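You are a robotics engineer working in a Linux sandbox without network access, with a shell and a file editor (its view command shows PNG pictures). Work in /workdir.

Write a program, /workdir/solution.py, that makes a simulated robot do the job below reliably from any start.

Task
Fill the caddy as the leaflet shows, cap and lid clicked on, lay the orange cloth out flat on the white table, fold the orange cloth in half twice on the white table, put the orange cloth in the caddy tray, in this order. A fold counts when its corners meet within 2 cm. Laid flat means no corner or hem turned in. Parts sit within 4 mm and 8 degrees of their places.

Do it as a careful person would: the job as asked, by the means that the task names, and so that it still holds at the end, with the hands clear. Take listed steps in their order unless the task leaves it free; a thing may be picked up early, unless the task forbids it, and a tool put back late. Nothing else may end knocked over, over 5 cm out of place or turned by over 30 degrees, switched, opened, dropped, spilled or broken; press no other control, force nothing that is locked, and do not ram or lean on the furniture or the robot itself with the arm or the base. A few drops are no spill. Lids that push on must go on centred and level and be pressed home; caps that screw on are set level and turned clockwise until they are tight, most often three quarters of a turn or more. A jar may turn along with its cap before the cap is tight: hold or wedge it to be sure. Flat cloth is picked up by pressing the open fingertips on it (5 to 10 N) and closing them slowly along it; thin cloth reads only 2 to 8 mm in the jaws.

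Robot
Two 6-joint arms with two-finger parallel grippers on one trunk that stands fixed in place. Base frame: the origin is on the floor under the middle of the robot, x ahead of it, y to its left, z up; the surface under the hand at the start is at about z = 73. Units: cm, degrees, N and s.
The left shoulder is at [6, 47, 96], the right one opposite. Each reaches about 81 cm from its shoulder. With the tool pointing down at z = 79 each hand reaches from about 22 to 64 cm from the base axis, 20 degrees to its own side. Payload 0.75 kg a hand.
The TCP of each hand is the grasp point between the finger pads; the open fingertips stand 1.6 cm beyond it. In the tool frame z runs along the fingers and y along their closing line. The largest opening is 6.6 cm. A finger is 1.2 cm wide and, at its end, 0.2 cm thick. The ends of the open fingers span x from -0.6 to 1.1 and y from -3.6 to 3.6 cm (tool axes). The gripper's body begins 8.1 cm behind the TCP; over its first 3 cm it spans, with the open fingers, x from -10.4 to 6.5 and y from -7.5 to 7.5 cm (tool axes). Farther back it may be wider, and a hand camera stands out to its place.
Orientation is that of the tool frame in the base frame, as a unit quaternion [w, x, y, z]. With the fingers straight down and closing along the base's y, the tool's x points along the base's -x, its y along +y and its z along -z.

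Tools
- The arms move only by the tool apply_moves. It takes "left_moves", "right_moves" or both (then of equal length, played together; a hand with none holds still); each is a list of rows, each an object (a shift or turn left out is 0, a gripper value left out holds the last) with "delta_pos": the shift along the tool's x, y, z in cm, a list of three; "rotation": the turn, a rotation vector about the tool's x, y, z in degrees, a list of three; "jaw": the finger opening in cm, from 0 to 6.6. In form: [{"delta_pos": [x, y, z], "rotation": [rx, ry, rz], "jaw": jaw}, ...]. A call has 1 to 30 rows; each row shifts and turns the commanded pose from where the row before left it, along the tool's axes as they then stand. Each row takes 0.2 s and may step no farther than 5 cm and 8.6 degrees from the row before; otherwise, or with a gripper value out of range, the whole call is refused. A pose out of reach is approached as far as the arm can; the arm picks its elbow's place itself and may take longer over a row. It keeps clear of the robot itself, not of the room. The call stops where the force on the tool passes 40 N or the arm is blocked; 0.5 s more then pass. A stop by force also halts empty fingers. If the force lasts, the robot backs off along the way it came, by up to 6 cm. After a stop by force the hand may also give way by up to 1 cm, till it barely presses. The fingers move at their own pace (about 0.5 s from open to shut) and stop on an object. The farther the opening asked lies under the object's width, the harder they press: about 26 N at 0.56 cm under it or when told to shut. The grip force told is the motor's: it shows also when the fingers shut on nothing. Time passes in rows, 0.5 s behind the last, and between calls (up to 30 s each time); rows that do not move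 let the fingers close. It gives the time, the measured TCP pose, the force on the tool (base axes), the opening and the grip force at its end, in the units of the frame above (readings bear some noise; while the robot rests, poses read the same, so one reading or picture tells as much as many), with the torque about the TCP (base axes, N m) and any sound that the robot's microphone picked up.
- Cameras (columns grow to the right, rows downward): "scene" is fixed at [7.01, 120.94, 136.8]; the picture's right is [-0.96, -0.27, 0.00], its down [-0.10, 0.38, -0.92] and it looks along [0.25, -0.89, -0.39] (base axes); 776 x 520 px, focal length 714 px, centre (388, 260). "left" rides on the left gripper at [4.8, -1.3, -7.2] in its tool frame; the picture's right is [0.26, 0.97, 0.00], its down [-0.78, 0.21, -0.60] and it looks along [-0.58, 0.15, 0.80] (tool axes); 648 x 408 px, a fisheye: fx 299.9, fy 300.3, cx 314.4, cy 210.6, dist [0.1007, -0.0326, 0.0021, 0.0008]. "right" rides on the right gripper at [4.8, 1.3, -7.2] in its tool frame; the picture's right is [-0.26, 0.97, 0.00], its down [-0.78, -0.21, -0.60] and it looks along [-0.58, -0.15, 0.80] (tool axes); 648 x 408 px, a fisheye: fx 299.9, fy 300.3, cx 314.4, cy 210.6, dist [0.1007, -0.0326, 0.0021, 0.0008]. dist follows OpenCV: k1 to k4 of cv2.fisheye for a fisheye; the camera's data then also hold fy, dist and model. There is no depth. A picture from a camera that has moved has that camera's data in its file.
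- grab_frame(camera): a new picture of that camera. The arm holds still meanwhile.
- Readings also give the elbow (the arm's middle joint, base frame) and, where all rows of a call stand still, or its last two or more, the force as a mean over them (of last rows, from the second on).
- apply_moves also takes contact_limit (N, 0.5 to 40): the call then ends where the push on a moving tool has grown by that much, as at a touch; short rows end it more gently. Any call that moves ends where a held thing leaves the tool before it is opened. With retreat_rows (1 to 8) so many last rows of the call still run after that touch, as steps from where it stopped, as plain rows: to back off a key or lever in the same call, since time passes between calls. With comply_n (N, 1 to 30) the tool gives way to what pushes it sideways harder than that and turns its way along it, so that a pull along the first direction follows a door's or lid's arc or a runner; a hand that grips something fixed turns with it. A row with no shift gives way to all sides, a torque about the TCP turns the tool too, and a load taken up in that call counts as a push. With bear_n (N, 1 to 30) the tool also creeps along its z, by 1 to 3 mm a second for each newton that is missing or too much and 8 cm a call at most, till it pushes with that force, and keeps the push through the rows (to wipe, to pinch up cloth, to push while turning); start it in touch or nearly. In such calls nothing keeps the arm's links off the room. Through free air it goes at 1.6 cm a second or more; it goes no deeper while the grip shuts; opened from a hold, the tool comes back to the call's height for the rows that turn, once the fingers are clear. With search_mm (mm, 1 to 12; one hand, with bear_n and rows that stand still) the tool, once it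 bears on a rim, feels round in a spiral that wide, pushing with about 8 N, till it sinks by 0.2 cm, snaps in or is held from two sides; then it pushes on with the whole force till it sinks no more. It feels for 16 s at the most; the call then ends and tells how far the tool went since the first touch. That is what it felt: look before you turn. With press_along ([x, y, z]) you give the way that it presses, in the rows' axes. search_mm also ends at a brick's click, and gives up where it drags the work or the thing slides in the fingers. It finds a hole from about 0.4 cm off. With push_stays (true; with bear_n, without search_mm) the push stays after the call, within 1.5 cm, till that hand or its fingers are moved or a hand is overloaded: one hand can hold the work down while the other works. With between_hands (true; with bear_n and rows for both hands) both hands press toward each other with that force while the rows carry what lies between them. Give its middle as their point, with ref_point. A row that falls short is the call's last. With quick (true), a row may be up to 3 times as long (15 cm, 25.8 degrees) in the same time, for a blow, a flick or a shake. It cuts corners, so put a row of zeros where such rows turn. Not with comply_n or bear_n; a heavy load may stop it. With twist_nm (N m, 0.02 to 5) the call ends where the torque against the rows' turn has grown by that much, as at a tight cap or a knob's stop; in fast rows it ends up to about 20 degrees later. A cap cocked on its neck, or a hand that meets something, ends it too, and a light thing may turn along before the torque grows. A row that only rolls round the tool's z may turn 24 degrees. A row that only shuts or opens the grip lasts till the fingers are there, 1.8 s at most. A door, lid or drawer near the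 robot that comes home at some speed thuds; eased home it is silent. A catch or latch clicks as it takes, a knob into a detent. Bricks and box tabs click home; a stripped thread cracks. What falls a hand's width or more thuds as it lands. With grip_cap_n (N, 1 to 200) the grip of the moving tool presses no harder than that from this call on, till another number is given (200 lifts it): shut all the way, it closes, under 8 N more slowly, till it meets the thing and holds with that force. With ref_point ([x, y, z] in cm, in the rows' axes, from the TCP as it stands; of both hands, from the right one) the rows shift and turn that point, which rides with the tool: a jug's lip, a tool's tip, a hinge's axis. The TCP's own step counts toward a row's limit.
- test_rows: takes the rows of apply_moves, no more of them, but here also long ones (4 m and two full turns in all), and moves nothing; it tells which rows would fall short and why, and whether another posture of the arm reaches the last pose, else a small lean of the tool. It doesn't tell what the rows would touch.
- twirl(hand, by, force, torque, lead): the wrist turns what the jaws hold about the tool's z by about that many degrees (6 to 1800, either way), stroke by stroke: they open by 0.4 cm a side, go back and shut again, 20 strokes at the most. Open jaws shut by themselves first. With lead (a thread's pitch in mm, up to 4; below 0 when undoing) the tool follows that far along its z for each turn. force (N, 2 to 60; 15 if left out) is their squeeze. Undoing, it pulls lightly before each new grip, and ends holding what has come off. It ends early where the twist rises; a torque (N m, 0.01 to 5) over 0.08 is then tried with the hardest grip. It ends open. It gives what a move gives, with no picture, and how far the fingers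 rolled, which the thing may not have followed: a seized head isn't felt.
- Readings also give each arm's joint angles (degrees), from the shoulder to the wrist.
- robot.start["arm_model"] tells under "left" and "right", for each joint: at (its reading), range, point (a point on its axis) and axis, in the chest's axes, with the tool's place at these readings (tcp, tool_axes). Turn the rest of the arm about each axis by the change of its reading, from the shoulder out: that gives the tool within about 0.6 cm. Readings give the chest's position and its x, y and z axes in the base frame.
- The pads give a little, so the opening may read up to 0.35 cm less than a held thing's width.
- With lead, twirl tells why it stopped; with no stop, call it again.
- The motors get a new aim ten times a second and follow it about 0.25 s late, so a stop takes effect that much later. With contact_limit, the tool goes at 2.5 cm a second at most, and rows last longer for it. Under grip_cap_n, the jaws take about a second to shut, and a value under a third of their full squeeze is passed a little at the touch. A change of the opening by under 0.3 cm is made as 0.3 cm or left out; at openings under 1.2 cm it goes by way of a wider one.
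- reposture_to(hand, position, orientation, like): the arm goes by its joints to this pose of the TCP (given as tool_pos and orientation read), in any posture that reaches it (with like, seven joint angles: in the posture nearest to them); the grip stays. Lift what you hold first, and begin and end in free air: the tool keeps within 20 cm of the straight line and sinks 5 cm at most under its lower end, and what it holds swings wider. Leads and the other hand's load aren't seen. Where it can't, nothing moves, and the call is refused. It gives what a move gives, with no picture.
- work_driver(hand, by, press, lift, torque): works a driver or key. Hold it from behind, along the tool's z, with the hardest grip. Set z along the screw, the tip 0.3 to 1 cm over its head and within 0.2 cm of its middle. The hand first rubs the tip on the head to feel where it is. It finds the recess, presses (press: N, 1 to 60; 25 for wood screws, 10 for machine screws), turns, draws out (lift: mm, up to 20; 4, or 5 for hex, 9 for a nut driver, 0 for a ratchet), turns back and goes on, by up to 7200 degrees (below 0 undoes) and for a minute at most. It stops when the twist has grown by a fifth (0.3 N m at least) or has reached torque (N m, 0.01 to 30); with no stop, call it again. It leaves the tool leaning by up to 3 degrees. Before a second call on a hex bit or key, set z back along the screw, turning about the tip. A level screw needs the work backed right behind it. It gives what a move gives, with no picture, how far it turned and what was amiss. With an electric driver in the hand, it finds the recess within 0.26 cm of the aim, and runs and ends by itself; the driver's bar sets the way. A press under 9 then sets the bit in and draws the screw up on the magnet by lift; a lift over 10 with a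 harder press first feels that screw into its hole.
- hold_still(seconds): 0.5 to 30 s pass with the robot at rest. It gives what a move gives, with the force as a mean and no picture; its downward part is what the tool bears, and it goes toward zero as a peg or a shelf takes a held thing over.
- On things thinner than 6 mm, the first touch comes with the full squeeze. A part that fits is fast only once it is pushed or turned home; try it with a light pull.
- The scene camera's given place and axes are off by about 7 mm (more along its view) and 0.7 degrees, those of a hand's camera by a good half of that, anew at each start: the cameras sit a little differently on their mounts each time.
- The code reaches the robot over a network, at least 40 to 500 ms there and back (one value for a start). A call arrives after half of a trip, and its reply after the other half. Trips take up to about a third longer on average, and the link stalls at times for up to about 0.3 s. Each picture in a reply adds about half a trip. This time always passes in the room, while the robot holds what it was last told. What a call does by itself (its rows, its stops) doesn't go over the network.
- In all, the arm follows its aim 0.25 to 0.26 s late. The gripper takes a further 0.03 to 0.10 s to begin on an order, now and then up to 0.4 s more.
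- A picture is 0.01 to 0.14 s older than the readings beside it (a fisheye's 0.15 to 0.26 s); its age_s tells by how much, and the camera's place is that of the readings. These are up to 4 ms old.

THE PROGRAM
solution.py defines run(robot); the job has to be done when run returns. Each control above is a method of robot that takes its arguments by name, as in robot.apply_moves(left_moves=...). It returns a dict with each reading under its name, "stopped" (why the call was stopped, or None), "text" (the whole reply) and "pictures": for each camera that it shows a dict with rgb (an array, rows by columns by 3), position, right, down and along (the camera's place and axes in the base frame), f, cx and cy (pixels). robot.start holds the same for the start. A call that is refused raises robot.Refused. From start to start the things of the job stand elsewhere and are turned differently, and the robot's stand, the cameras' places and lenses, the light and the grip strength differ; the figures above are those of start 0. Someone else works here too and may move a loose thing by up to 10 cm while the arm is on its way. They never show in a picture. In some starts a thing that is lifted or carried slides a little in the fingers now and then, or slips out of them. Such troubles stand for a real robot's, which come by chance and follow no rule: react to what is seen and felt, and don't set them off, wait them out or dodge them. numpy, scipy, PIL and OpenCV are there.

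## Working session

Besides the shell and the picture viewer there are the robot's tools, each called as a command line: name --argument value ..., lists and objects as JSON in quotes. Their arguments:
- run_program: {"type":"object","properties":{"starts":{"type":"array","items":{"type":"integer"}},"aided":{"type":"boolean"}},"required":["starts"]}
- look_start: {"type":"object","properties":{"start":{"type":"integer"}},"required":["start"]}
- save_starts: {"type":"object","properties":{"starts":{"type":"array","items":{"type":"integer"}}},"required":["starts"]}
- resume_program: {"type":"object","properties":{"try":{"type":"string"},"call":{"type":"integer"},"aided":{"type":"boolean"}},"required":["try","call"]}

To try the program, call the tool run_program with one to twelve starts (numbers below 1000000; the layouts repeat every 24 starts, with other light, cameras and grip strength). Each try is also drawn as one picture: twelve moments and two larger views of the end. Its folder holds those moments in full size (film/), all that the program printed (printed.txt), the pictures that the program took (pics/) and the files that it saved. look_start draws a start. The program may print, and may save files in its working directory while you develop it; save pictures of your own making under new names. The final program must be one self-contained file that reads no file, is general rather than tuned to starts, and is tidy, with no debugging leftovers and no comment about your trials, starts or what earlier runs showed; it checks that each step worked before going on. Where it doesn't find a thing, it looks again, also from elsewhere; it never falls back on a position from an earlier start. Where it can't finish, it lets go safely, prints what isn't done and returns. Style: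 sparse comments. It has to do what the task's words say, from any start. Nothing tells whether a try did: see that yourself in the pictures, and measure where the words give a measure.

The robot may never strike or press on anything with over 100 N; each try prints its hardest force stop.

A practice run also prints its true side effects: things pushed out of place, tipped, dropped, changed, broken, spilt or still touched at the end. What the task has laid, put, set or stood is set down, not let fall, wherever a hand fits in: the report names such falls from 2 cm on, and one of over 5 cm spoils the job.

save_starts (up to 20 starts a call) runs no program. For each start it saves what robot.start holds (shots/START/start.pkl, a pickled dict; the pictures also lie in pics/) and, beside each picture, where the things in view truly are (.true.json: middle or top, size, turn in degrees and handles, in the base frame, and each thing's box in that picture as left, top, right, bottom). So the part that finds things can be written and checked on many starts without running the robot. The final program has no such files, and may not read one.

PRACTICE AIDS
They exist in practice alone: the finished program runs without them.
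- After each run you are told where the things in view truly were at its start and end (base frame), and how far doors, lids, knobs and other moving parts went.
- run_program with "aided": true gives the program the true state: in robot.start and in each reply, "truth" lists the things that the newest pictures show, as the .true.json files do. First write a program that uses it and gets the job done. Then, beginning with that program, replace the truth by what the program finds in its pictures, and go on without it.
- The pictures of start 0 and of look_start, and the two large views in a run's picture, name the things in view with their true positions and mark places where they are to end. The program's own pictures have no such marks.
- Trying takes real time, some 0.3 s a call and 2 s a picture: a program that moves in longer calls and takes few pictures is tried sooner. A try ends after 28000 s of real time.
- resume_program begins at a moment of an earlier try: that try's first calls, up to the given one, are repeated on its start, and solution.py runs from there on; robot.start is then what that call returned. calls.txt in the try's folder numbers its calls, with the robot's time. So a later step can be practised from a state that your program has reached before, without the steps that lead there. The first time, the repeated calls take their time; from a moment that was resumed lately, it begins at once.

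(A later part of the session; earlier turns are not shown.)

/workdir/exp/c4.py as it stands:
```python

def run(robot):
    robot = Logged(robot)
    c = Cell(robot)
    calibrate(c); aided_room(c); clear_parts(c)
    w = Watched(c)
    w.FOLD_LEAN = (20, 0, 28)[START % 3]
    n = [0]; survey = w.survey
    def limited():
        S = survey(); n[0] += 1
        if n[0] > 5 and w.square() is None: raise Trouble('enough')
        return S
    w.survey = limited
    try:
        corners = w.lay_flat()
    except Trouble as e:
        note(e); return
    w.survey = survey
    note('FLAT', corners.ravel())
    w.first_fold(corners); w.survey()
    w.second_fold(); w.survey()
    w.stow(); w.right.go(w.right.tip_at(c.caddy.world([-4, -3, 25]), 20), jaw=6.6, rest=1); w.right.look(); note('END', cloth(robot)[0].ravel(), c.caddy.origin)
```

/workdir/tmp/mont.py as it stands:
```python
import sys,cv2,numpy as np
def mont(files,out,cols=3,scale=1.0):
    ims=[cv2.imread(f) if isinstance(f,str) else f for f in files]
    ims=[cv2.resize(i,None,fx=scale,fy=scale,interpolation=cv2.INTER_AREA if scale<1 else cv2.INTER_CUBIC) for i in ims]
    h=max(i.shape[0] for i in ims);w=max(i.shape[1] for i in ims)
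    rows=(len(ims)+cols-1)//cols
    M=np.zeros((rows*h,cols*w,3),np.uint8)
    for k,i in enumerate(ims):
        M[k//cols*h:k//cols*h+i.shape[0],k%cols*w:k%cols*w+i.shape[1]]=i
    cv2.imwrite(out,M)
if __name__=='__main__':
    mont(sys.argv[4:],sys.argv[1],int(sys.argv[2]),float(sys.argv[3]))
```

```bash
cd /workdir && cat src/c_models.py src/f_sheet.py
```

```text
# ---------------------------------------------------------------- the hand as its camera sees it

PAD = vec(0.33, 0.0, 1.66)
BLADE = [(0.83, 0, 1.66), (0.83, 0.22, 1.66), (-0.16, 0, 1.66), (-0.16, 0.22, 1.66), (1.48, 1.55, -1.5),
         (-1.81, 0.46, -3), (2.06, 2.72, -4.3), (2.06, 0.8, -4.3), (-3, 0.9, -6.4), (0, 0.9, -7), (0, 3, -7)]
KNUCKLE = [(x, y, z) for y in (0.6, 2.9) for x, z in
           ((2.1, -4.3), (2.6, -4.4), (2.9, -4.75), (3.0, -5.2), (2.9, -5.6), (2.1, -8), (1, -7.5), (1.3, -4.8))]


class Mount:
    """Where a hand's camera sits in the tool frame, measured on the fingers in its picture."""

    def __init__(self, side):
        s = 1 if side == 'left' else -1
        self.told_p = vec(4.84, -1.27 * s, -7.25)
        self.told_R = turn([0, 0, -14.94 * s]) @ np.array([[0, -0.8013, -0.5982], [1, 0, 0], [0, -0.5982, 0.8013]])
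        self.told_R = Rotation.from_matrix(self.told_R).as_matrix()
        self.p, self.R, self.share = self.told_p, self.told_R, 0.6

    def measure(self, view, gap):
        pairs, signs = [], []
        for s in (-1, 1):
            a, a2, b, _, d, c = (np.array(BLADE[:6]) + [0, gap / 2, 0]) * [1, s, 1]
            for piece in (segment(a, b, 0.1)[1:-1], segment(b, c, 0.25)[1:], segment(d, a2, 0.18)[:-1]):
                pairs.append(piece)
                signs += [-s] * len(piece)
        pairs, signs = np.concatenate(pairs), np.array(signs)

        def place(x):
            return view.image_of((pairs - self.told_p - x[:3]) @ (turn(x[3:]) @ self.told_R))

        def contrast(x):
            q = place(x)
            n = 3 * normals_of(q) * signs[:, None]
            return np.clip(sample(shade, q[:, 0] + n) - sample(shade, q[:, 0] - n), -0.2, 0.8).mean()

        shade, span = np.log(view.grey + 8), np.arange(-1.0, 1.01, 0.1)
        first = max((vec(dx, dy, dz, 0, 0, 0) for dx in span for dy in span for dz in (-0.5, 0, 0.5)), key=contrast)
        x, share, _ = fit_edges(view.grey, lambda x: (signs, place), first, (np.zeros(6), [0.3] * 6), (8, 5, 3, 2), 8)
        if share > self.share:
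            self.p, self.R, self.share = self.told_p + x[:3], turn(x[3:]) @ self.told_R, share

    def fingers(self, view, gap):
        mask = np.zeros(view.grey.shape, np.uint8)
        for s in (-1, 1):
            for body in (BLADE, KNUCKLE):
                corners = (np.array(body) + [0, gap / 2, 0]) * [1, s, 1]
                points = (corners[:, None] + corners[None]).reshape(-1, 3) / 2
                cv2.fillConvexPoly(mask, cv2.convexHull(np.int32(view.image_of((points - self.p) @ self.R))), 1)
        return cv2.dilate(mask, np.ones((7, 7), np.uint8)) > 0


# ---------------------------------------------------------------- the caddy (origin: under the tray's middle)

class Caddy:
    HALF, WALL, HEIGHT, FLOOR, END = 9.43, 0.45, 2.17, 0.5, 15.18
    SOCKETS = {'tin': (12.28, -5.8, 2.23, 2.67, 1.7), 'brush': (12.28, 0.0, 0.68, 1.12, 3.6),
               'spray': (12.28, 5.97, 1.62, 2.05, 3.6)}

    def __init__(self, xy=(0, 0), yaw=0.0):
        self.origin, self.yaw = at(xy, TABLE), yaw
        h, i = self.HALF, self.HALF - self.WALL
        self.boxes = [((-h, -h, 0), (h, h, self.FLOOR), 0.36), ((h, -h, 0), (self.END, h, self.FLOOR), 0.3)]
        for lo, hi in (((-h, -h), (-i, h)), ((i, -h), (h, h)), ((-h, -h), (h, -i)), ((-h, i), (h, h))):
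            self.boxes.append(((*lo, 0), (*hi, self.HEIGHT), 0.42))
        pieces = []
        for half in (h, i):
            corners = [(-half, -half), (half, -half), (half, half), (-half, half)]
            pieces += [segment(at(corners[k - 1], self.HEIGHT), at(corners[k], self.HEIGHT), 0.45) for k in range(4)]
        plate = [(h, -h), (self.END, -h), (self.END, h), (h, h)]
        pieces += [segment(at(plate[k], self.FLOOR), at(plate[k + 1], self.FLOOR), 0.45) for k in range(3)]
        for x, y, inner, outer, top in self.SOCKETS.values():
            pieces += [arc(vec(x, y, top), r, n=int(16 + 12 * r)) for r in (inner, outer)]
        self.pairs = np.concatenate(pieces)

    def world(self, points):
        return self.origin + np.asarray(points, float) @ turn([0, 0, self.yaw]).T

    def local(self, points):
        return (np.asarray(points, float) - self.origin) @ turn([0, 0, self.yaw])

    def cast(self, eye, rays):
        """Range and rough brightness of what each ray meets."""
        far, shade = np.full(len(rays), 1e3), np.ones(len(rays))

        def meet(t, valid, value):
            nearer = valid & (t > 0) & (t < far)
            far[nearer] = t[nearer]
            shade[nearer] = np.broadcast_to(value, t.shape)[nearer]

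        rays = np.where(np.abs(rays) < 1e-9, 1e-9, rays)
        for lo, hi, top_shade in self.boxes:
            a, b = (np.array(lo) - eye) / rays, (np.array(hi) - eye) / rays
            enter = np.minimum(a, b)
            meet(enter.max(1), enter.max(1) < np.maximum(a, b).min(1), np.where(enter.argmax(1) == 2, top_shade, 0.2))
        for x, y, inner, outer, top in self.SOCKETS.values():
            o, d = eye[:2] - (x, y), rays[:, :2]
            t = (top - eye[2]) / rays[:, 2]
            r = np.linalg.norm(o + d * t[:, None], axis=1)
            meet(t, (r > inner) & (r < outer), 0.42)
            dd, od = (d * d).sum(1), d @ o
            for radius, sign in ((outer, -1), (inner, 1)):
                root = od ** 2 - dd * (o @ o - radius ** 2)
                t = (-od + sign * np.sqrt(np.abs(root))) / dd
                z = eye[2] + t * rays[:, 2]
                meet(t, (root > 0) & (z > 0) & (z < top), 0.2)
        return far, shade

    def edges_seen(self, view):
        """Indices of the edge points in view, and whether each gets brighter or darker along its normal."""
        q = view.pixels(self.world(self.pairs))
        eye, n = self.local(view.p), normals_of(q)
        to_points = self.pairs[:, 0] - eye
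        reach = np.linalg.norm(to_points, axis=1)
        shown = (self.cast(eye, to_points / reach[:, None])[0] > reach - 0.15) & view.sees(q[:, 0])
        before, after = (self.cast(eye, view.rays(q[:, 0] + s * n) @ turn([0, 0, self.yaw]))[1] for s in (-1.0, 1.0))
        keep = np.flatnonzero(shown & (np.abs(after - before) > 0.1))
        return keep, np.sign(after - before)[keep]

    def locate(self, view, pivot, slack, tilt=1.0, guesses=1):
        """Moves the view's pose, turning about the pivot, till the caddy's edges fit.

        Gives the share of the edge points that fit, and their number.
        """
        R0, p0 = view.R, view.p
        points = self.world(self.pairs)

        def placed(x):
            E = turn(x[3:])
            return E @ R0, pivot + E @ (p0 - pivot) + x[:3]

        def image(x, keep):
            R, p = placed(x)
            return view.image_of((points[keep] - p) @ R)

        def edges(x):
            view.R, view.p = placed(x)
            keep, signs = self.edges_seen(view)
            return signs, lambda x: image(x, keep)

        keep, signs = (a[::2] for a in self.edges_seen(view))
        if len(keep) < 20:
            return 0.0, 0
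        shade = np.log(view.grey + 10)
        slopes = np.dstack([np.clip(cv2.Sobel(shade, -1, *d) / 4, -0.15, 0.15) for d in ((1, 0), (0, 1))])
        slopes = cv2.GaussianBlur(slopes * view.clear[..., None], (0, 0), 0.8)
        span = np.arange(-slack, slack + 0.01, max(0.08, slack / 16))
        shifts = np.stack(np.meshgrid(span, span), -1).reshape(-1, 2)
        tips = [(0, 0)] + [tuple(tilt * toward(a)) for a in range(0, 360, 60) if guesses > 1]
        starts = []
        for tip in tips:
            for dz in np.linspace(-0.5, 0.5, 3) * slack:
                for spin in np.linspace(-2, 2, 3 if tilt < 2 else 5) * tilt:
                    x = vec(0, 0, dz, *tip, spin)
                    q = image(x, keep)
                    drift = np.stack([(image(x + 0.1 * e, keep) - q)[:, 0] / 0.1 for e in np.eye(6)[:2]])
                    met = sample(slopes, q[:, 0] + np.tensordot(shifts, drift, 1), cv2.INTER_NEAREST)
                    score = (met * (normals_of(q) * signs[:, None])).sum((1, 2))
                    starts.append((score.max(), x + np.r_[shifts[score.argmax()], 0, 0, 0, 0]))
        starts = [x for _, x in sorted(starts, key=lambda s: -s[0])[:guesses + 1]] + [np.zeros(6)]
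        prior, root = (np.zeros(6), [slack] * 3 + [tilt] * 3), np.sqrt(view.grey)
        fits = [fit_edges(root, edges, x, prior, (7, 5, 4, 3, 2, 2), 0.15) for x in starts]
        x, share, count = max(fits, key=lambda fit: fit[2])
        view.R, view.p = placed(x)
        return share, count

    @classmethod
    def guess(cls, view):
        """The dark oblong on the light table that looks most like the caddy."""
        cell = 0.5
        grid = np.stack(np.meshgrid(np.arange(15, 85, cell), np.arange(-75, 60, cell), indexing='ij'), -1)
        px = view.pixels(np.dstack([grid, np.full(grid.shape[:2], TABLE + 1.5)]))
        dark = np.where(sample(view.hsv[..., 2], px) < 0.52, 1.0, -1.0) * view.sees(px)
        offsets = np.stack(np.meshgrid(*[np.arange(-22, 22.1, cell)] * 2, indexing='ij'), -1)
        middle, best = vec((cls.END - cls.HALF) / 2, 0), (-1e9, None)
        for yaw in range(-40, 41, 8):
            spin = turn([0, 0, yaw])[:2, :2]
            outside = (np.abs(offsets @ spin - middle) - vec((cls.END + cls.HALF) / 2, cls.HALF)).max(-1)
            score = cv2.filter2D(dark, -1, (outside < 0) - 2.0 * ((outside > 0.5) & (outside < 3)),
                                 borderType=cv2.BORDER_CONSTANT)
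            if score.max() > best[0]:
                best = (score.max(), (grid.reshape(-1, 2)[score.argmax()], yaw))
        return cls(*best[1])


# ---------------------------------------------------------------- the round parts

def frame_along(axis):
    side = unit(np.cross(vec(0.1, 1, 0), axis))
    return np.column_stack([side, np.cross(axis, side), axis])


class Part:
    """A round part, known by its coloured bands: (colour, radius, from, to, coloured on top too)."""

    def __init__(self, name, radius, height, grip, bands, foot=0.0):
        self.name, self.radius, self.height, self.grip, self.bands, self.foot = name, radius, height, grip, bands, foot
        self.base = None

    @staticmethod
    def outline(band, base, axis, eye):
        _, r, low, high, solid = band
        F = frame_along(axis)
        eye = (eye - base) @ F
        mid, half = math.atan2(eye[1], eye[0]), math.acos(min(1.0, r / max(norm(eye[:2]), 1e-6)))
        sides = [[vec(r * math.cos(a), r * math.sin(a), z) for z in (low, high)] for a in (mid + half, mid - half)]
        n = int(8 + 8 * r)
        pieces = [arc(low * UP, r, mid - half, mid + half, n)]
        if high > low:
            pieces.append(segment(*sides[0], 0.25))
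        pieces.append(arc(high * UP, r, mid + half, mid - half + 2 * math.pi * solid, n + n // 2 * solid))
        if high > low:
            pieces.append(segment(*sides[1][::-1], 0.25))
        return np.concatenate(pieces)

    def drawn(self, view, band, base, axis):
        return view.pixels(base + self.outline(band, base, axis, view.p) @ frame_along(axis).T)

    def match(self, view, mask, base, axis=UP, band=None):
        """Pixels where the colour is as foreseen, and pixels where it is or should be."""
        q = self.drawn(view, band or self.bands[0], base, axis)[:, 0]
        pad = int(3 + 0.15 * np.ptp(q, axis=0).min())
        lo = np.maximum(q.min(0).astype(int) - pad, 0)
        hi = np.minimum(q.max(0).astype(int) + pad + 1, mask.shape[::-1])
        if (hi - lo).min() < 2:
            return 0, 0
        window = np.s_[lo[1]:hi[1], lo[0]:hi[0]]
        shape = np.zeros(mask[window].shape, np.uint8)
        cv2.fillPoly(shape, [np.int32((q - lo) * 8)], 1, 8, 3)
        around = (cv2.dilate(shape, np.ones((2 * pad + 1,) * 2, np.uint8)) > 0) & view.clear[window]
        return int((mask[window] & around & (shape > 0)).sum()), int(((mask[window] | (shape > 0)) & around).sum())

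    def fit(self, view, base, axis, spread, frame=np.eye(3), bands=None):
        """Fits the part near a given pose. spread: how far it may shift and turn about the frame's axes.

        Gives its base, its axis and the share of its outline that fits.
        """
        bands, spread = bands or self.bands, np.asarray(spread, float)
        pivot, rows = base + self.grip * axis, view.grey.shape[0]
        mask = view.mask(bands[0][0])

        def placed(x):
            new_axis = turn(frame @ x[3:]) @ axis
            return pivot + frame @ x[:3] - self.grip * new_axis, new_axis

        def overlap(x):
            both, either = self.match(view, mask, *placed(x), bands[0])
            return both / (either + 20) - 0.004 * ((x / spread) ** 2).sum()

        def edges(x):
            at_base, at_axis = placed(x)
            pairs = [self.outline(band, at_base, at_axis, view.p) for band in bands]
            layer = np.concatenate([np.full(len(p), k * rows) for k, p in enumerate(pairs)])
            pairs = np.concatenate(pairs)

            def image(x):
                b, a = placed(x)
                return view.pixels(b + pairs @ frame_along(a).T)

            keep = view.sees(image(x)[:, 0])
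            return np.ones(keep.sum()), lambda x: (image(x) + layer[:, None, None] * vec(0, 1))[keep]

        x = np.zeros(6)
        best = overlap(x)
        for size in (1.0, 0.5, 0.25, 0.12):
            for _ in range(5):
                steps = [x + s * size * spread * e for e in np.eye(6)[spread > 0.11] for s in (-1, 1)]
                scores = [overlap(step) for step in steps]
                if max(scores) <= best:
                    break
                best, x = max(scores), steps[int(np.argmax(scores))]
        layers = []
        for band in bands:
            tint = view.tint(band[0])
            shown = tint[view.mask(band[0])] if band[0] in COLOURS else np.zeros(0)
            layers.append(np.tanh(tint / (0.6 * np.median(shown) if len(shown) > 30 else 0.3)))
        x, share, count = fit_edges(np.vstack(layers), edges, x, (np.zeros(6), spread), (8, 6, 4, 3, 2), 0.06)
        return *placed(x), share if count >= 12 else 0.0

    def find(self, views, allowed):
        """Where the part stands on the table, by all views together, or None."""
        colour, r, low, high, _ = self.bands[0]
        masks = [view.mask(colour) & view.clear for view in views]
        best = (0.0, None)
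        for view, mask in zip(views, masks):
            joined = cv2.morphologyEx(mask.view(np.uint8), cv2.MORPH_CLOSE, np.ones((3, 3), np.uint8))
            _, _, stats, middles = cv2.connectedComponentsWithStats(joined)
            for area, middle in zip(stats[1:, 4], middles[1:]):
                base = at(view.on_level(middle, TABLE + self.foot + (low + high) / 2), TABLE + self.foot)
                if area < 25 or not allowed(base):
                    continue
                base, _, share = self.fit(view, base, UP, [0.8, 0.8, 0.1, 0.1, 0.1, 0.1])
                both, either = self.match(view, mask, base)
                score = both / (either + 40) * (0.5 + share)
                if score < 0.45:
                    continue
                for other, other_mask in zip(views, masks):
                    if other is not view:
                        near = [self.match(other, other_mask, base + 0.7 * vec(i, j, 0))
                                for i in (-1, 0, 1) for j in (-1, 0, 1)]
                        both, either = max(near, key=lambda m: m[0] / (m[1] + 40))
                        score += 0.5 * (both - 0.35 * either) / (either + 100)
                if score > max(best[0], 0.45):
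                    best = (score, base)
        return best[1]


def make_parts():
    return {part.name: part for part in (
        Part('tin', 2.15, 3.7, 2.3, [('yellow', 1.94, 3.7, 3.7, True), ('purple', 2.15, 1.1, 2.55, False)]),
        Part('lid', 2.4, 1.3, 0.8, [('purple', 2.4, 0.0, 1.3, True)]),
        Part('brush', 0.6, 11.0, 5.8, [('red', 0.62, 1.8, 7.1, False)], foot=0.6),
        Part('spray', 1.55, 9.6, 5.6, [('blue', 1.55, 4.0, 7.0, False)]),
        Part('cap', 1.5, 3.0, 1.7, [('blue', 1.5, 0.0, 3.0, True)]))}


# ---------------------------------------------------------------- the cloth as seen from above

SIDE = 28.0


def across(v):
    return vec(-v[1], v[0])


def angle_between(a, b):
    return abs(wrap(heading(a) - heading(b)))


def line_through(points):
    middle = points.mean(0)
    along = np.linalg.svd(points - middle, full_matrices=False)[2][0]
    return middle, along * np.sign(along @ (points[-1] - points[0]))


class Corner:
    """A convex corner of an outline. Its sides lead ahead and back along the outline and stay straight for runs."""

    def __init__(self, outline, index):
        self.index, self.sides, self.runs, middles = index, [], [], []
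        for way in (1, -1):
            points = outline[(index + way * np.arange(len(outline) // 2)) % len(outline)]
            end = 14
            for _ in range(4):
                middle, along = line_through(points[3:min(max(end - 3, 14), 40)])
                end = 3 + int(np.argmax(np.r_[np.abs((points[3:] - middle) @ across(along)) > 0.7, True]))
            middles.append(middle)
            self.sides.append(along)
            self.runs.append(norm(points[end - 1] - points[0]))
        self.angle = angle_between(*self.sides)
        self.p = outline[index]
        meet = middles[0] + self.sides[0] * np.linalg.lstsq(np.column_stack(self.sides), middles[1] - middles[0], None)[0][0]
        self.blunt = norm(meet - self.p)
        if self.blunt < 1.2:
            self.p = meet
        self.trueness = math.exp(-((self.angle - 88) / 18) ** 2 - (self.blunt / 1.2) ** 2) * min(1, min(self.runs) / 6)


class Sheet:
    """The cloth's outline. Each later group of views overrides the earlier ones where it sees."""
    CELL, STEP, LOW = 0.2, 0.25, vec(18, -62)

    def __init__(self, *groups, level=TABLE + 0.15):
        grid = self.LOW + self.CELL * np.moveaxis(np.indices((290, 580)), 0, -1)
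        points = np.dstack([grid, np.full(grid.shape[:2], level)])
        shown = np.full(grid.shape[:2], np.nan, np.float32)
        for views in groups:
            least = np.fmin.reduce([self.cloth_in(view, points) for view in views])
            shown = np.where(np.isnan(least), shown, least)
        self.unseen = np.isnan(shown)
        labels, n = ndimage.label(cv2.morphologyEx((shown > 0.42).view(np.uint8), cv2.MORPH_OPEN, np.ones((3, 3), np.uint8)))
        sizes = np.bincount(labels.ravel(), minlength=2)[1:]
        self.found = sizes.max() * self.CELL ** 2 > 12
        if not self.found:
            return
        self.mask = ndimage.binary_fill_holes(labels == 1 + sizes.argmax())
        self.mask |= (shown > 0.42) & ndimage.binary_dilation(self.mask, iterations=3)
        self.area = self.mask.sum() * self.CELL ** 2
        self.middle = grid[self.mask].mean(0)
        self.inside = np.float32(self.CELL * np.where(self.mask, ndimage.distance_transform_edt(self.mask) - 0.5,
                                                      0.5 - ndimage.distance_transform_edt(~self.mask)))
        contours = cv2.findContours(self.mask.view(np.uint8), cv2.RETR_EXTERNAL, cv2.CHAIN_APPROX_NONE)[0]
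        ring = self.LOW + self.CELL * ndimage.gaussian_filter1d(max(contours, key=len)[:, 0, ::-1] * 1.0, 1, 0, mode='wrap')
        if cv2.contourArea(np.float32(ring), True) < 0:
            ring = ring[::-1]
        ring = np.vstack([ring, ring[:1]])
        along = np.r_[0, np.cumsum(np.linalg.norm(np.diff(ring, axis=0), axis=1))]
        self.outline = np.column_stack([np.interp(np.arange(0, along[-1], self.STEP), along, c) for c in ring.T])
        ahead, back = np.roll(self.outline, -9, 0) - self.outline, self.outline - np.roll(self.outline, 9, 0)
        bend = wrap(np.degrees(np.arctan2(ahead[:, 1], ahead[:, 0]) - np.arctan2(back[:, 1], back[:, 0])))
        peaks = (bend > 28) & (bend == ndimage.maximum_filter1d(bend, 15, mode='wrap'))
        self.corners = [Corner(self.outline, k) for k in np.flatnonzero(peaks)]

    @staticmethod
    def cloth_in(view, points):
        """How orange each point looks; not a number where something dark or the picture's edge hides it."""
        hue, saturation, value = np.moveaxis(view.hsv, -1, 0)
        orange = saturation * np.clip(2 - np.abs(wrap(hue - COLOURS['orange'][0])) / 9, 0, 1)
        dark = cv2.dilate(((value < 0.42) & (saturation < 0.3)).view(np.uint8), np.ones((5, 5), np.uint8)) > 0
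        px = view.pixels(points)
        hidden = (sample(dark.view(np.uint8), px, cv2.INTER_NEAREST) > 0) | ~view.sees(px)
        return np.where(hidden, np.nan, sample(np.float32(orange), px))

    def depth(self, points):
        """How far points lie inside the outline."""
        return sample(self.inside, ((np.asarray(points) - self.LOW) / self.CELL)[..., ::-1])

    def between(self, a, b):
        """The outline from one corner ahead to another."""
        return np.roll(self.outline, -a.index, 0)[:(b.index - a.index) % len(self.outline) + 1]

    def corner_near(self, p, within):
        near = [c for c in self.corners if norm(c.p - p) < within]
        return min(near, key=lambda c: norm(c.p - p) + abs(c.angle - 88) / 30, default=None)

    def quad(self):
        """The four corners that span most of the cloth, anticlockwise, and how far the outline strays from them."""
        if len(self.corners) < 4:
            return None, 99.0
        best = max(itertools.combinations(self.corners, 4), key=lambda cs: cv2.contourArea(np.float32([c.p for c in cs])))
        stray = max(np.abs((self.between(a, b) - a.p) @ across(unit(b.p - a.p))).max()
                    for a, b in zip(best, best[1:] + best[:1]))
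        return np.array([c.p for c in best]), stray
```

```bash
cd /workdir && cat tmp/dev.py tmp/fake.py tmp/f4.py mk.sh; ls runs shots/0 shots/0/pics
```

```text
import sys,glob,json,pickle,os
sys.path.insert(0,'/workdir/tmp')
from mont import mont
for _f in sorted(glob.glob('/workdir/src/[a-z]_*.py')): exec(compile(open(_f).read(),_f,'exec'))
np.set_printoptions(precision=2,suppress=True,linewidth=170)
def pic(run,n,cam):
    c=json.load(open(f'{run}/pics/{n:03d}_{cam}.json')); c['rgb']=cv2.imread(f'{run}/pics/{n:03d}_{cam}.png')[:,:,::-1]; return c
def log(run):
    f=open(run+'/log.pkl','rb');o=[]
    while True:
        try:o.append(pickle.load(f))
        except Exception: return o
def shots(run,cam=None):
    """(n,cam,picture,last readings,truth) for each picture of a run"""
    files=sorted(glob.glob(run+'/pics/*.png'),key=lambda f:int(os.path.basename(f).split('_')[0]));o=[];last=None
    js=[(f,json.load(open(f[:-3]+'json'))) for f in files]; k=0
    for e in log(run):
        r=e[3]
        if 'left_tool_pos' in r: last=r
        for c,p in (r.get('pictures') or {}).items():
            m=[i for i,(f,j) in enumerate(js) if f.endswith(c+'.png') and np.allclose(j['position'],p['position']) and j['age_s']==p['age_s']]
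            if not m: continue
            f=js.pop(m[0])[0]
            if cam and c!=cam: continue
            o.append((int(os.path.basename(f).split('_')[0]),c,dict(p,rgb=cv2.imread(f)[:,:,::-1]),last,{t['name']:t for t in r.get('truth',[])}))
    return o
def canvas(v,sc=1.5,g=0.75):
    return cv2.resize(np.clip((v.rgb[:,:,::-1]/255.)**g*290,0,255).astype(np.uint8),None,fx=sc,fy=sc,interpolation=cv2.INTER_CUBIC)
def dots(im,px,sc=1.5,col=(0,255,0),r=1):
    for q in np.reshape(px,(-1,2)):
        if np.all(np.abs(q)<5000): cv2.circle(im,tuple(np.int32(((q+.5)*sc-.5)*16)),int(r*16),col,-1,cv2.LINE_AA,4)
def gn(res,x,its=3,c=1.0,nrob=None):
    x=np.array(x,float)
    for _ in range(its):
        r=res(x);J=np.column_stack([(res(x+1e-4*e)-r)/1e-4 for e in np.eye(len(x))]);d=np.zeros(len(x))
        for _ in range(6):
            m=r+J@d;w=1/(1+(m/c)**2)
            if nrob is not None:w[nrob:]=1
            H=J.T@(w[:,None]*J);d=-np.linalg.solve(H,J.T@(w*r))
        x=x+d
    return x,res(x),np.sqrt(np.diag(np.linalg.inv(H)))
def views_of(run, cams=('left','right'), aided_cal=True):
    """views of a run with the calibration redone from the true caddy"""
    class R0: pass
    L=log(run); rb=R0(); rb.start=L[0][3]; rig=Rig(rb); out=[]; done=set()
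    for n,cam,p,r,T in shots(run):
        if cam not in cams: continue
        arm=getattr(rig,cam); arm.read(r); v=arm.placed(View(p)); v.n=n; v.cam=cam; v.T=T
        if cam not in done and 'caddy tray' in T and (cam=='right' or n>0):
            t=T['caddy tray']; cad=Caddy(t['top'][:2],t['yaw']+90); b=v.R,v.p
            if cad.locate(v,v.tool_p,1.0,3.5,8)[0]>0.45: arm.correct(v); arm.shift*=0; done.add(cam)
            else: v.R,v.p=b
        out.append(v)
    return out
def plan_pic(v,x=(18,72),y=(-35,45),cell=0.2):
    g=np.stack(np.meshgrid(np.arange(x[1],x[0],-cell),np.arange(y[1],y[0],-cell),indexing='ij'),-1)
    px=v.pixels(np.dstack([g,np.full(g.shape[:2],73.2)]))
    im=sample(v.rgb/v.white*210,px)*(0.3+0.7*v.sees(px))[...,None]
    return np.ascontiguousarray(np.clip(im,0,255).astype(np.uint8)[:,:,::-1]), lambda p:np.stack([(y[1]-np.asarray(p)[...,1])/cell,(x[1]-np.asarray(p)[...,0])/cell],-1)
"""a crude stand-in for the robot: follows rows exactly, gives recorded pictures; finds crashes only"""
import pickle,sys,os,json,cv2,numpy as np,glob
from scipy.spatial.transform import Rotation
class Fake:
    class Refused(Exception): pass
    def __init__(s,k,pics=None):
        s.start=pickle.load(open(f'/workdir/shots/{k}/start.pkl','rb')); s.k=k
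        T={}
        for c in ('scene','left','right'):
            for t in json.load(open(f'/workdir/shots/{k}/pics/000_{c}.true.json'))['things']: T[t['name']]=t
        s.T=T; s.start['truth']=list(T.values()); s.r={k:v for k,v in s.start.items() if k not in('pictures','arm_model')}; s.rows=0; s.calls=0
    def apply_moves(s,left_moves=None,right_moves=None,**kw):
        s.calls+=1
        if left_moves and right_moves: assert len(left_moves)==len(right_moves)
        for side,rows in (('left',left_moves),('right',right_moves)):
            if not rows: continue
            assert 1<=len(rows)<=30; json.dumps(rows)
            w,x,y,z=s.r[side+'_orientation']; R=Rotation.from_quat([x,y,z,w]); p=np.array(s.r[side+'_tool_pos'])
            for row in rows:
                d=np.array(row.get('delta_pos',[0,0,0]),float); a=np.array(row.get('rotation',[0,0,0]),float)
                assert np.linalg.norm(d)<=5 and np.linalg.norm(a)<=8.6,(d,a)
                p=p+R.apply(d); R=R*Rotation.from_rotvec(np.radians(a))
                if 'jaw' in row: assert 0<=row['jaw']<=6.6; s.r[side+'_finger_gap']=max(row['jaw'],0.16)
            x,y,z,w=R.as_quat(); s.r[side+'_orientation']=[w,x,y,z]; s.r[side+'_tool_pos']=list(p)
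        s.r['time']+=0.2*len(left_moves or right_moves)+0.8
        return dict(s.r,text='')
    def grab_frame(s,camera):
        return {'pictures':{camera:s.draw(camera)},'text':'','truth':list(s.T.values())}
    def draw(s,cam):
        import solution as S
        pic=dict(s.start['pictures'][cam]); v=S.View(pic); m=S.Mount(cam)
        w,x,y,z=s.r[cam+'_orientation']; R=Rotation.from_quat([x,y,z,w]).as_matrix()
        v.p,v.R=np.array(s.r[cam+'_tool_pos'])+R@m.p,R@m.R
        im=np.full((408,648,3),200,np.uint8); P=np.array(s.shape(),float)
        P=np.concatenate([np.linspace(a,b,20) for a,b in zip(P,np.roll(P,-1,0))])
        cv2.fillPoly(im,[np.int32(v.pixels(np.c_[P,np.full(len(P),73.1)])*8)],(180,85,22),cv2.LINE_AA,3)
        return dict(pic,rgb=im,position=list(v.p))
import sys,os; sys.path[:0]=['/workdir','/workdir/tmp']; os.makedirs('/tmp/x_start0',exist_ok=True); os.chdir('/tmp/x_start0')
import fake, solution as S, time
f=fake.Fake(0); shapes=[[(44,8),(47,-2),(54,-11),(60,-8),(60,6)],[(29,-14),(47,3),(29,21)],[(28,-11),(56,-10),(55,18),(27,17)],[(28,-11),(42,-10.5),(41,17.5),(27,17)],[(28,-11),(42,-10.5),(41.5,3.5),(27.5,3)]]
k=[-1]; f.shape=lambda: shapes[max(0,k[0])]
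old=S.ClothWork.survey
def sv(self): k[0]+=1; return old(self)
S.ClothWork.survey=sv
t=time.time(); S.run(f); print(open('notes.txt').read()); print(f.calls,f.r['time'],time.time()-t)
#!/bin/bash
# usage: mk.sh file...  -> solution.py
cd /workdir; cat "$@" > solution.py; python3 -m py_compile solution.py && rm -rf __pycache__ && wc -l solution.py
runs:
003_start0
004_start0
004_start1
004_start12
005_start2
005_start3
005_start4
005_start5
006_start0
006_start4
007_start0
007_start16
007_start19
007_start3
007_start7
007_start9
008_start0
008_start1
008_start17
008_start9

shots/0:
pics
start.pkl

shots/0/pics:
000_left.json
000_left.png
000_left.true.json
000_right.json
000_right.png
000_right.true.json
000_scene.json
000_scene.png
000_scene.true.json
```

```bash
cd /workdir && ./mk.sh src/*.py exp/common.py exp/clothlog.py exp/c4.py
```

```text
1307 solution.py
```

run_program --starts '[0,1,2,3,4,8,9,10,14]' --aided true

```text
start 0: the program ran to its end; ended at 274 s after 114 calls; force stops 0; side effects: care spray on the floor; care cap on the floor; picture: runs/009_start0/film.png
truly, at the start (base frame, cm): screen spray middle [31.5, -15.2, 77.8], turned 131.0 degrees; dust brush middle [28.4, -21.0, 79.1], turned -84.0 degrees; putty tin middle [28.5, -33.4, 74.8], turned -22.0 degrees; spray cap middle [34.3, 11.9, 74.5], turned 134.0 degrees; putty lid middle [36.2, -3.2, 73.6], turned 49.0 degrees; orange cloth middle [53.6, 0.9, 74.7], its own corners [[44.5, 8.4, 74.0], [47.2, 2.6, 73.1], [54.4, -11.3, 73.1], [58.9, 3.6, 75.0]], 30% lying open; white table top [56.8, 28.0, 73.0], turned -90.0 degrees; caddy tray top [45.3, -25.0, 73.6], turned -90.0 degrees; brush stand middle [28.4, -21.0, 74.2], turned -84.0 degrees; cleaning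 caddy middle [48.2, -25.0, 74.8], turned -90.0 degrees; leaflet middle [77.2, -3.2, 86.3], turned -91.0 degrees; green t-shirt middle [50.2, 49.2, 76.5], its own corners (two of the hem, then the upper outer ends) [[52.6, 43.1, 73.1], [47.9, 48.2, 73.1], [51.2, 59.9, 73.1], [54.0, 51.6, 73.1]], the middle of its top edge [52.3, 50.7, 80.7], 17% lying open
truly, at the end (base frame, cm): screen spray middle [34.9, -29.6, 1.6], turned 42.0 degrees; dust brush middle [28.4, -21.0, 79.1], turned -84.0 degrees; putty tin middle [28.5, -33.4, 74.8], turned -22.0 degrees; orange cloth middle [47.4, 3.5, 73.3], its own corners [[58.1, 18.9, 73.5], [32.3, 12.5, 74.6], [38.0, -12.9, 73.1], [55.2, -6.5, 73.1]], 88% lying open; white table top [56.8, 28.0, 73.0], turned -90.0 degrees; caddy tray top [45.3, -25.0, 73.6], turned -90.0 degrees; brush stand middle [28.4, -21.0, 74.2], turned -84.0 degrees; cleaning caddy middle [48.2, -25.0, 74.8], turned -90.0 degrees

start 1: the program ran to its end; ended at 248 s after 104 calls; force stops 0; side effects: care spray on the floor; care cap on the floor; picture: runs/009_start1/film.png
truly, at the start (base frame, cm): screen spray middle [28.9, -20.0, 77.8], turned -38.0 degrees; dust brush middle [32.2, -35.8, 79.1], turned -92.0 degrees; putty tin middle [31.8, -43.1, 74.8], turned -101.0 degrees; spray cap middle [28.8, -10.6, 74.5], turned 57.0 degrees; putty lid middle [41.8, -21.4, 73.6], turned -86.0 degrees; orange cloth middle [54.5, -11.1, 74.5], its own corners [[43.1, -7.2, 73.7], [48.4, -10.7, 73.1], [60.1, -19.0, 73.1], [59.4, -6.1, 74.7]], 30% lying open; white table top [56.8, 18.0, 73.0], turned -90.0 degrees; caddy tray top [45.3, -35.0, 73.6], turned -90.0 degrees; brush stand middle [32.2, -35.8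, 74.2], turned -92.0 degrees; cleaning caddy middle [48.2, -35.0, 74.8], turned -90.0 degrees
truly, at the end (base frame, cm): dust brush middle [32.2, -35.8, 79.1], turned -92.0 degrees; putty tin middle [31.8, -43.1, 74.8], turned -101.0 degrees; putty lid middle [44.6, -18.2, 73.6], turned -25.0 degrees; orange cloth middle [47.9, 7.8, 74.5], its own corners [[55.8, 4.9, 74.3], [45.7, 10.7, 73.1], [50.6, 8.5, 73.0], [60.1, 9.4, 73.3]], 30% lying open; white table top [56.8, 18.0, 73.0], turned -90.0 degrees; caddy tray top [45.3, -35.0, 73.6], turned -90.0 degrees; brush stand middle [32.2, -35.8, 74.2], turned -92.0 degrees

start 2: the program ran to its end; ended at 260 s after 115 calls; force stops 0; side effects: care spray on the floor; care cap on the floor; picture: runs/009_start2/film.png
truly, at the start (base frame, cm): screen spray middle [43.1, -11.5, 77.8], turned -151.0 degrees; dust brush middle [33.8, -34.1, 79.1], turned -112.0 degrees; putty tin middle [32.3, -24.2, 74.8], turned 30.0 degrees; spray cap middle [30.9, -12.7, 74.5], turned 98.0 degrees; putty lid middle [40.0, 2.9, 73.6], turned -162.0 degrees; orange cloth middle [57.7, -3.4, 74.9], its own corners [[48.7, 0.8, 73.7], [50.6, -4.4, 73.1], [65.1, -11.0, 73.1], [60.6, 4.2, 73.1]], 24% lying open; white table top [61.8, 23.0, 73.0], turned -90.0 degrees; caddy tray top [50.3, -30.0, 73.6], turned -90.0 degrees; brush stand middle [33.8, -34.1, 74.2], turned -112.0 degrees; cleaning caddy middle [53.2, -30.0, 74.8], turned -90.0 degrees
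truly, at the end (base frame, cm): dust brush middle [33.8, -34.1, 79.1], turned -112.0 degrees; putty tin middle [32.3, -24.2, 74.8], turned 30.0 degrees; spray cap middle [6.9, -60.3, 1.5], turned -84.0 degrees; putty lid middle [18.3, 14.5, 5.2], turned 76.0 degrees; orange cloth middle [43.3, 0.3, 73.3], its own corners [[51.0, 13.6, 73.1], [34.8, 13.0, 73.1], [35.4, -12.6, 73.1], [56.5, -12.5, 73.3]], 80% lying open; white table top [61.8, 23.0, 73.0], turned -90.0 degrees; caddy tray top [50.3, -30.0, 73.6], turned -90.0 degrees; brush stand middle [33.8, -34.1, 74.2], turned -112.0 degrees; cleaning caddy middle [53.2, -30.0, 74.8], turned -90.0 degrees

start 3: the program ran to its end; ended at 220 s after 95 calls; force stops 0; side effects: care spray on the floor; care cap on the floor; picture: runs/009_start3/film.png
truly, at the start (base frame, cm): screen spray middle [38.6, -0.6, 77.8], turned -166.0 degrees; dust brush middle [35.6, -30.5, 79.1], turned -90.0 degrees; putty tin middle [36.0, -37.6, 74.8], turned -133.0 degrees; spray cap middle [44.0, -13.2, 74.5], turned -169.0 degrees; putty lid middle [34.1, -23.5, 73.6], turned 7.0 degrees; orange cloth middle [55.2, -5.3, 75.1], its own corners [[46.6, -1.1, 73.1], [49.5, -5.8, 73.1], [62.3, -12.0, 73.1], [53.9, 0.9, 73.1]], 22% lying open; white table top [61.8, 23.0, 73.0], turned -90.0 degrees; caddy tray top [50.3, -30.0, 73.6], turned -90.0 degrees; brush stand middle [35.6, -30.5, 74.2], turned -90.0 degrees; cleaning caddy middle [53.2, -30.0, 74.8], turned -90.0 degrees
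truly, at the end (base frame, cm): screen spray middle [40.0, -16.6, 1.6], turned -29.0 degrees; dust brush middle [35.6, -30.5, 79.1], turned -90.0 degrees; putty tin middle [36.0, -37.6, 74.8], turned -133.0 degrees; spray cap middle [26.1, -14.0, 1.5], turned -151.0 degrees; putty lid middle [33.8, -25.0, 73.6], turned 8.0 degrees; orange cloth middle [51.1, -0.6, 73.3], its own corners [[63.6, -10.8, 73.1], [39.1, -13.7, 73.4], [37.0, 11.9, 73.1], [62.2, 12.8, 73.1]], 88% lying open; white table top [61.8, 23.0, 73.0], turned -90.0 degrees; caddy tray top [50.3, -30.0, 73.6], turned -90.0 degrees; brush stand middle [35.6, -30.5, 74.2], turned -90.0 degrees; cleaning caddy middle [53.2, -30.0, 74.8], turned -90.0 degrees

start 4: the program crashed; ended at 26 s after 16 calls; force stops 0; side effects: none; picture: runs/009_start4/film.png
truly, at the start (base frame, cm): screen spray middle [33.1, -2.9, 77.8], turned 67.0 degrees; dust brush middle [31.0, -20.8, 79.1], turned -72.0 degrees; putty tin middle [29.4, -28.5, 74.8], turned -75.0 degrees; spray cap middle [38.6, 3.6, 74.5], turned 68.0 degrees; putty lid middle [30.3, -11.4, 73.6], turned 38.0 degrees; orange cloth middle [48.9, 9.7, 74.8], its own corners [[38.5, 13.6, 73.6], [43.1, 8.2, 73.1], [56.1, 2.9, 73.1], [51.9, 17.5, 74.5]], 26% lying open; white table top [56.8, 33.0, 73.0], turned -90.0 degrees; caddy tray top [45.3, -20.0, 73.6], turned -90.0 degrees; brush stand middle [31.0, -20.8, 74.2], turned -72.0 degrees; cleaning caddy middle [48.2, -20.0, 74.8], turned -90.0 degrees; leaflet middle [74.0, -4.1, 86.3], turned -90.0 degrees
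truly, at the end (base frame, cm): screen spray middle [21.4, -3.3, 9.4], turned 79.0 degrees; dust brush middle [31.0, -20.8, 79.1], turned -72.0 degrees; putty tin middle [29.4, -28.5, 74.8], turned -75.0 degrees; spray cap middle [30.4, 9.9, 74.5], turned -55.0 degrees; putty lid middle [30.3, -11.4, 73.6], turned 38.0 degrees; orange cloth middle [48.9, 9.7, 74.8], its own corners [[38.5, 13.6, 73.6], [43.1, 8.2, 73.1], [56.1, 2.9, 73.1], [51.9, 17.5, 74.5]], 26% lying open; white table top [56.8, 33.0, 73.0], turned -90.0 degrees; caddy tray top [45.3, -20.0, 73.6], turned -90.0 degrees; brush stand middle [31.0, -20.8, 74.2], turned -72.0 degrees; cleaning caddy middle [48.2, -20.0, 74.8], turned -90.0 degrees; leaflet middle [74.0, -4.1, 86.3], turned -90.0 degrees
Traceback (most recent call last):
  File "solution.py", line 1300, in run
    corners = w.lay_flat()
  File "solution.py", line 1085, in lay_flat
    corners = self.square()
  File "solution.py", line 1073, in square
    corners, stray = Sheet(views).quad()
                     ~~~~~~~~~~~~~~~~~^^
  File "solution.py", line 884, in quad
    if len(self.corners) < 4:
           ^^^^^^^^^^^^
AttributeError: 'Sheet' object has no attribute 'corners'

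start 8: the program ran to its end; ended at 279 s after 117 calls; force stops 0; side effects: care spray on the floor; picture: runs/009_start8/film.png
truly, at the start (base frame, cm): screen spray middle [36.0, -15.1, 77.8], turned -90.0 degrees; dust brush middle [31.0, -26.5, 79.1], turned -110.0 degrees; putty tin middle [29.6, -39.0, 74.8], turned 111.0 degrees; spray cap middle [37.9, -7.1, 74.5], turned 15.0 degrees; putty lid middle [38.1, 3.7, 73.6], turned 43.0 degrees; orange cloth middle [56.6, -7.7, 75.1], its own corners [[50.1, -0.4, 74.7], [52.1, -8.1, 73.1], [61.4, -16.4, 73.1], [57.6, -4.0, 73.0]], 21% lying open; white table top [56.8, 23.0, 73.0], turned -90.0 degrees; caddy tray top [45.3, -30.0, 73.6], turned -90.0 degrees; brush stand middle [31.0, -26.5, 74.2], turned -110.0 degrees; cleaning caddy middle [48.2, -30.0, 74.8], turned -90.0 degrees; leaflet middle [74.5, -11.1, 86.3], turned -84.0 degrees
truly, at the end (base frame, cm): dust brush middle [31.0, -26.5, 79.1], turned -110.0 degrees; putty tin middle [29.6, -39.0, 74.8], turned 111.0 degrees; putty lid middle [24.8, 3.5, 73.6], turned 43.0 degrees; orange cloth middle [32.4, 0.5, 73.4], its own corners [[29.5, 19.0, 73.1], [38.0, -0.3, 73.1], [30.0, -18.2, 73.1], [47.6, 1.0, 73.3]], 61% lying open; white table top [56.8, 23.0, 73.0], turned -90.0 degrees; caddy tray top [45.3, -30.0, 73.6], turned -90.0 degrees; brush stand middle [31.0, -26.5, 74.2], turned -110.0 degrees; cleaning caddy middle [48.2, -30.0, 74.8], turned -90.0 degrees

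start 9: the program ran to its end; ended at 249 s after 89 calls; force stops 0; side effects: none; picture: runs/009_start9/film.png
truly, at the start (base frame, cm): screen spray middle [31.4, -27.0, 77.8], turned -32.0 degrees; dust brush middle [28.9, -36.9, 79.1], turned -80.0 degrees; putty tin middle [30.3, -44.1, 74.8], turned -168.0 degrees; spray cap middle [33.3, 2.5, 74.5], turned -54.0 degrees; putty lid middle [35.8, -19.7, 73.6], turned -5.0 degrees; orange cloth middle [53.0, -12.6, 75.1], its own corners [[47.0, -4.6, 73.4], [48.3, -11.4, 73.1], [56.7, -22.2, 73.1], [53.6, -8.9, 73.1]], 20% lying open; white table top [56.8, 18.0, 73.0], turned -90.0 degrees; caddy tray top [45.3, -35.0, 73.6], turned -90.0 degrees; brush stand middle [28.9, -36.9, 74.2], turned -80.0 degrees; cleaning caddy middle [48.2, -35.0, 74.8], turned -90.0 degrees; green t-shirt middle [50.2, 39.1, 76.5], its own corners (two of the hem, then the upper outer ends) [[52.6, 33.1, 73.1], [47.9, 38.2, 73.1], [51.2, 49.9, 73.1], [54.1, 41.6, 73.1]], the middle of its top edge [52.4, 40.7, 80.7], 17% lying open
truly, at the end (base frame, cm): screen spray middle [31.4, -27.0, 77.8], turned -32.0 degrees; dust brush middle [28.9, -36.9, 79.1], turned -80.0 degrees; putty tin middle [30.3, -44.1, 74.8], turned -168.0 degrees; putty lid middle [6.8, -21.2, 5.2], turned 14.0 degrees; orange cloth middle [46.9, -0.1, 73.3], its own corners [[59.2, 12.7, 73.8], [39.3, 12.9, 73.1], [39.2, -14.1, 73.1], [59.2, -12.6, 73.1]], 83% lying open; white table top [56.8, 18.0, 73.0], turned -90.0 degrees; caddy tray top [45.3, -35.0, 73.6], turned -90.0 degrees; brush stand middle [28.9, -36.9, 74.2], turned -80.0 degrees; green t-shirt middle [50.2, 39.1, 76.5], its own corners (two of the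 hem, then the upper outer ends) [[52.6, 33.1, 73.1], [47.9, 38.2, 73.1], [51.2, 49.9, 73.1], [54.1, 41.6, 73.1]], the middle of its top edge [52.4, 40.7, 80.7], 17% lying open

start 10: the program ran to its end; ended at 261 s after 111 calls; force stops 0; side effects: care spray on the floor; care cap on the floor; care lid on the floor; picture: runs/009_start10/film.png
truly, at the start (base frame, cm): screen spray middle [32.1, -5.5, 77.8], turned 2.0 degrees; dust brush middle [28.6, -35.0, 79.1], turned -97.0 degrees; putty tin middle [28.1, -42.3, 74.8], turned -37.0 degrees; spray cap middle [38.2, -20.4, 74.5], turned 20.0 degrees; putty lid middle [36.5, -12.0, 73.6], turned -177.0 degrees; orange cloth middle [51.2, -9.7, 74.7], its own corners [[43.0, -3.5, 73.6], [45.2, -10.5, 73.0], [55.0, -19.3, 73.1], [52.6, -4.0, 73.6]], 23% lying open; white table top [56.8, 18.0, 73.0], turned -90.0 degrees; caddy tray top [45.3, -35.0, 73.6], turned -90.0 degrees; cleaning caddy middle [48.2, -35.0, 74.8], turned -90.0 degrees; brush stand middle [28.6, -35.0, 74.2], turned -97.0 degrees
truly, at the end (base frame, cm): dust brush middle [28.6, -35.0, 79.1], turned -97.0 degrees; putty tin middle [28.1, -42.3, 74.8], turned -37.0 degrees; orange cloth middle [46.5, 1.8, 73.2], its own corners [[34.2, 15.8, 73.1], [58.1, 13.5, 73.1], [59.4, -11.7, 73.7], [38.2, -6.7, 73.1]], 91% lying open; white table top [56.8, 18.0, 73.0], turned -90.0 degrees; caddy tray top [45.3, -35.0, 73.6], turned -90.0 degrees; brush stand middle [28.6, -35.0, 74.2], turned -97.0 degrees

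start 14: the program ran to its end; ended at 310 s after 109 calls; force stops 0; side effects: none; picture: runs/009_start14/film.png
truly, at the start (base frame, cm): screen spray middle [31.9, -19.6, 77.8], turned -31.0 degrees; dust brush middle [31.0, -25.7, 79.1], turned -80.0 degrees; putty tin middle [28.5, -33.4, 74.8], turned 37.0 degrees; spray cap middle [34.3, -1.8, 74.5], turned -115.0 degrees; putty lid middle [29.2, -9.1, 73.6], turned 106.0 degrees; orange cloth middle [47.6, -1.8, 74.8], its own corners [[37.0, 0.9, 73.5], [41.5, -3.6, 73.1], [55.2, -8.8, 73.1], [48.1, 4.7, 74.6]], 24% lying open; white table top [56.8, 28.0, 73.0], turned -90.0 degrees; caddy tray top [45.3, -25.0, 73.6], turned -90.0 degrees; brush stand middle [31.0, -25.7, 74.2], turned -80.0 degrees; cleaning caddy middle [48.2, -25.0, 74.8], turned -90.0 degrees; leaflet middle [75.6, -4.4, 86.3], turned -88.0 degrees
truly, at the end (base frame, cm): screen spray middle [31.9, -19.6, 77.8], turned -31.0 degrees; dust brush middle [31.0, -25.7, 79.1], turned -80.0 degrees; putty tin middle [28.5, -33.4, 74.8], turned 37.0 degrees; orange cloth middle [48.9, 6.7, 73.2], its own corners [[35.7, -6.3, 73.1], [56.9, -6.3, 73.2], [55.9, 19.9, 73.1], [39.1, 17.9, 73.1]], 81% lying open; white table top [56.8, 28.0, 73.0], turned -90.0 degrees; caddy tray top [45.3, -25.0, 73.6], turned -90.0 degrees; brush stand middle [31.0, -25.7, 74.2], turned -80.0 degrees; cleaning caddy middle [48.2, -25.0, 74.8], turned -90.0 degrees
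```

```bash
cd /workdir && cat tmp/mont.py && cat > tmp/sm.py <<'E'
import sys,glob,cv2,numpy as np
run=sys.argv[1]; starts=sys.argv[2].split(','); sc=float(sys.argv[3]) if len(sys.argv)>3 else 0.8
rows=[]
for s in starts:
    ims=[cv2.resize(cv2.imread(f),None,fx=sc,fy=sc,interpolation=cv2.INTER_AREA) for f in sorted(glob.glob(f'runs/{run}_start{s}/s[0-9]*.png'))]
    if ims: rows.append(ims)
n=min(int(sys.argv[4]) if len(sys.argv)>4 else 6,max(map(len,rows))); z=np.zeros_like(rows[0][0]); out=[]
for r in rows:
    for k in range(0,len(r),n): out.append(np.hstack((r[k:k+n]+[z]*n)[:n]))
cv2.imwrite('tmp/sm.png',np.vstack(out))
E
python3 tmp/sm.py 009 0,1,2,3 0.85
```

```text
import sys,cv2,numpy as np
def mont(files,out,cols=3,scale=1.0):
    ims=[cv2.imread(f) if isinstance(f,str) else f for f in files]
    ims=[cv2.resize(i,None,fx=scale,fy=scale,interpolation=cv2.INTER_AREA if scale<1 else cv2.INTER_CUBIC) for i in ims]
    h=max(i.shape[0] for i in ims);w=max(i.shape[1] for i in ims)
    rows=(len(ims)+cols-1)//cols
    M=np.zeros((rows*h,cols*w,3),np.uint8)
    for k,i in enumerate(ims):
        M[k//cols*h:k//cols*h+i.shape[0],k%cols*w:k%cols*w+i.shape[1]]=i
    cv2.imwrite(out,M)
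if __name__=='__main__':
    mont(sys.argv[4:],sys.argv[1],int(sys.argv[2]),float(sys.argv[3]))
```

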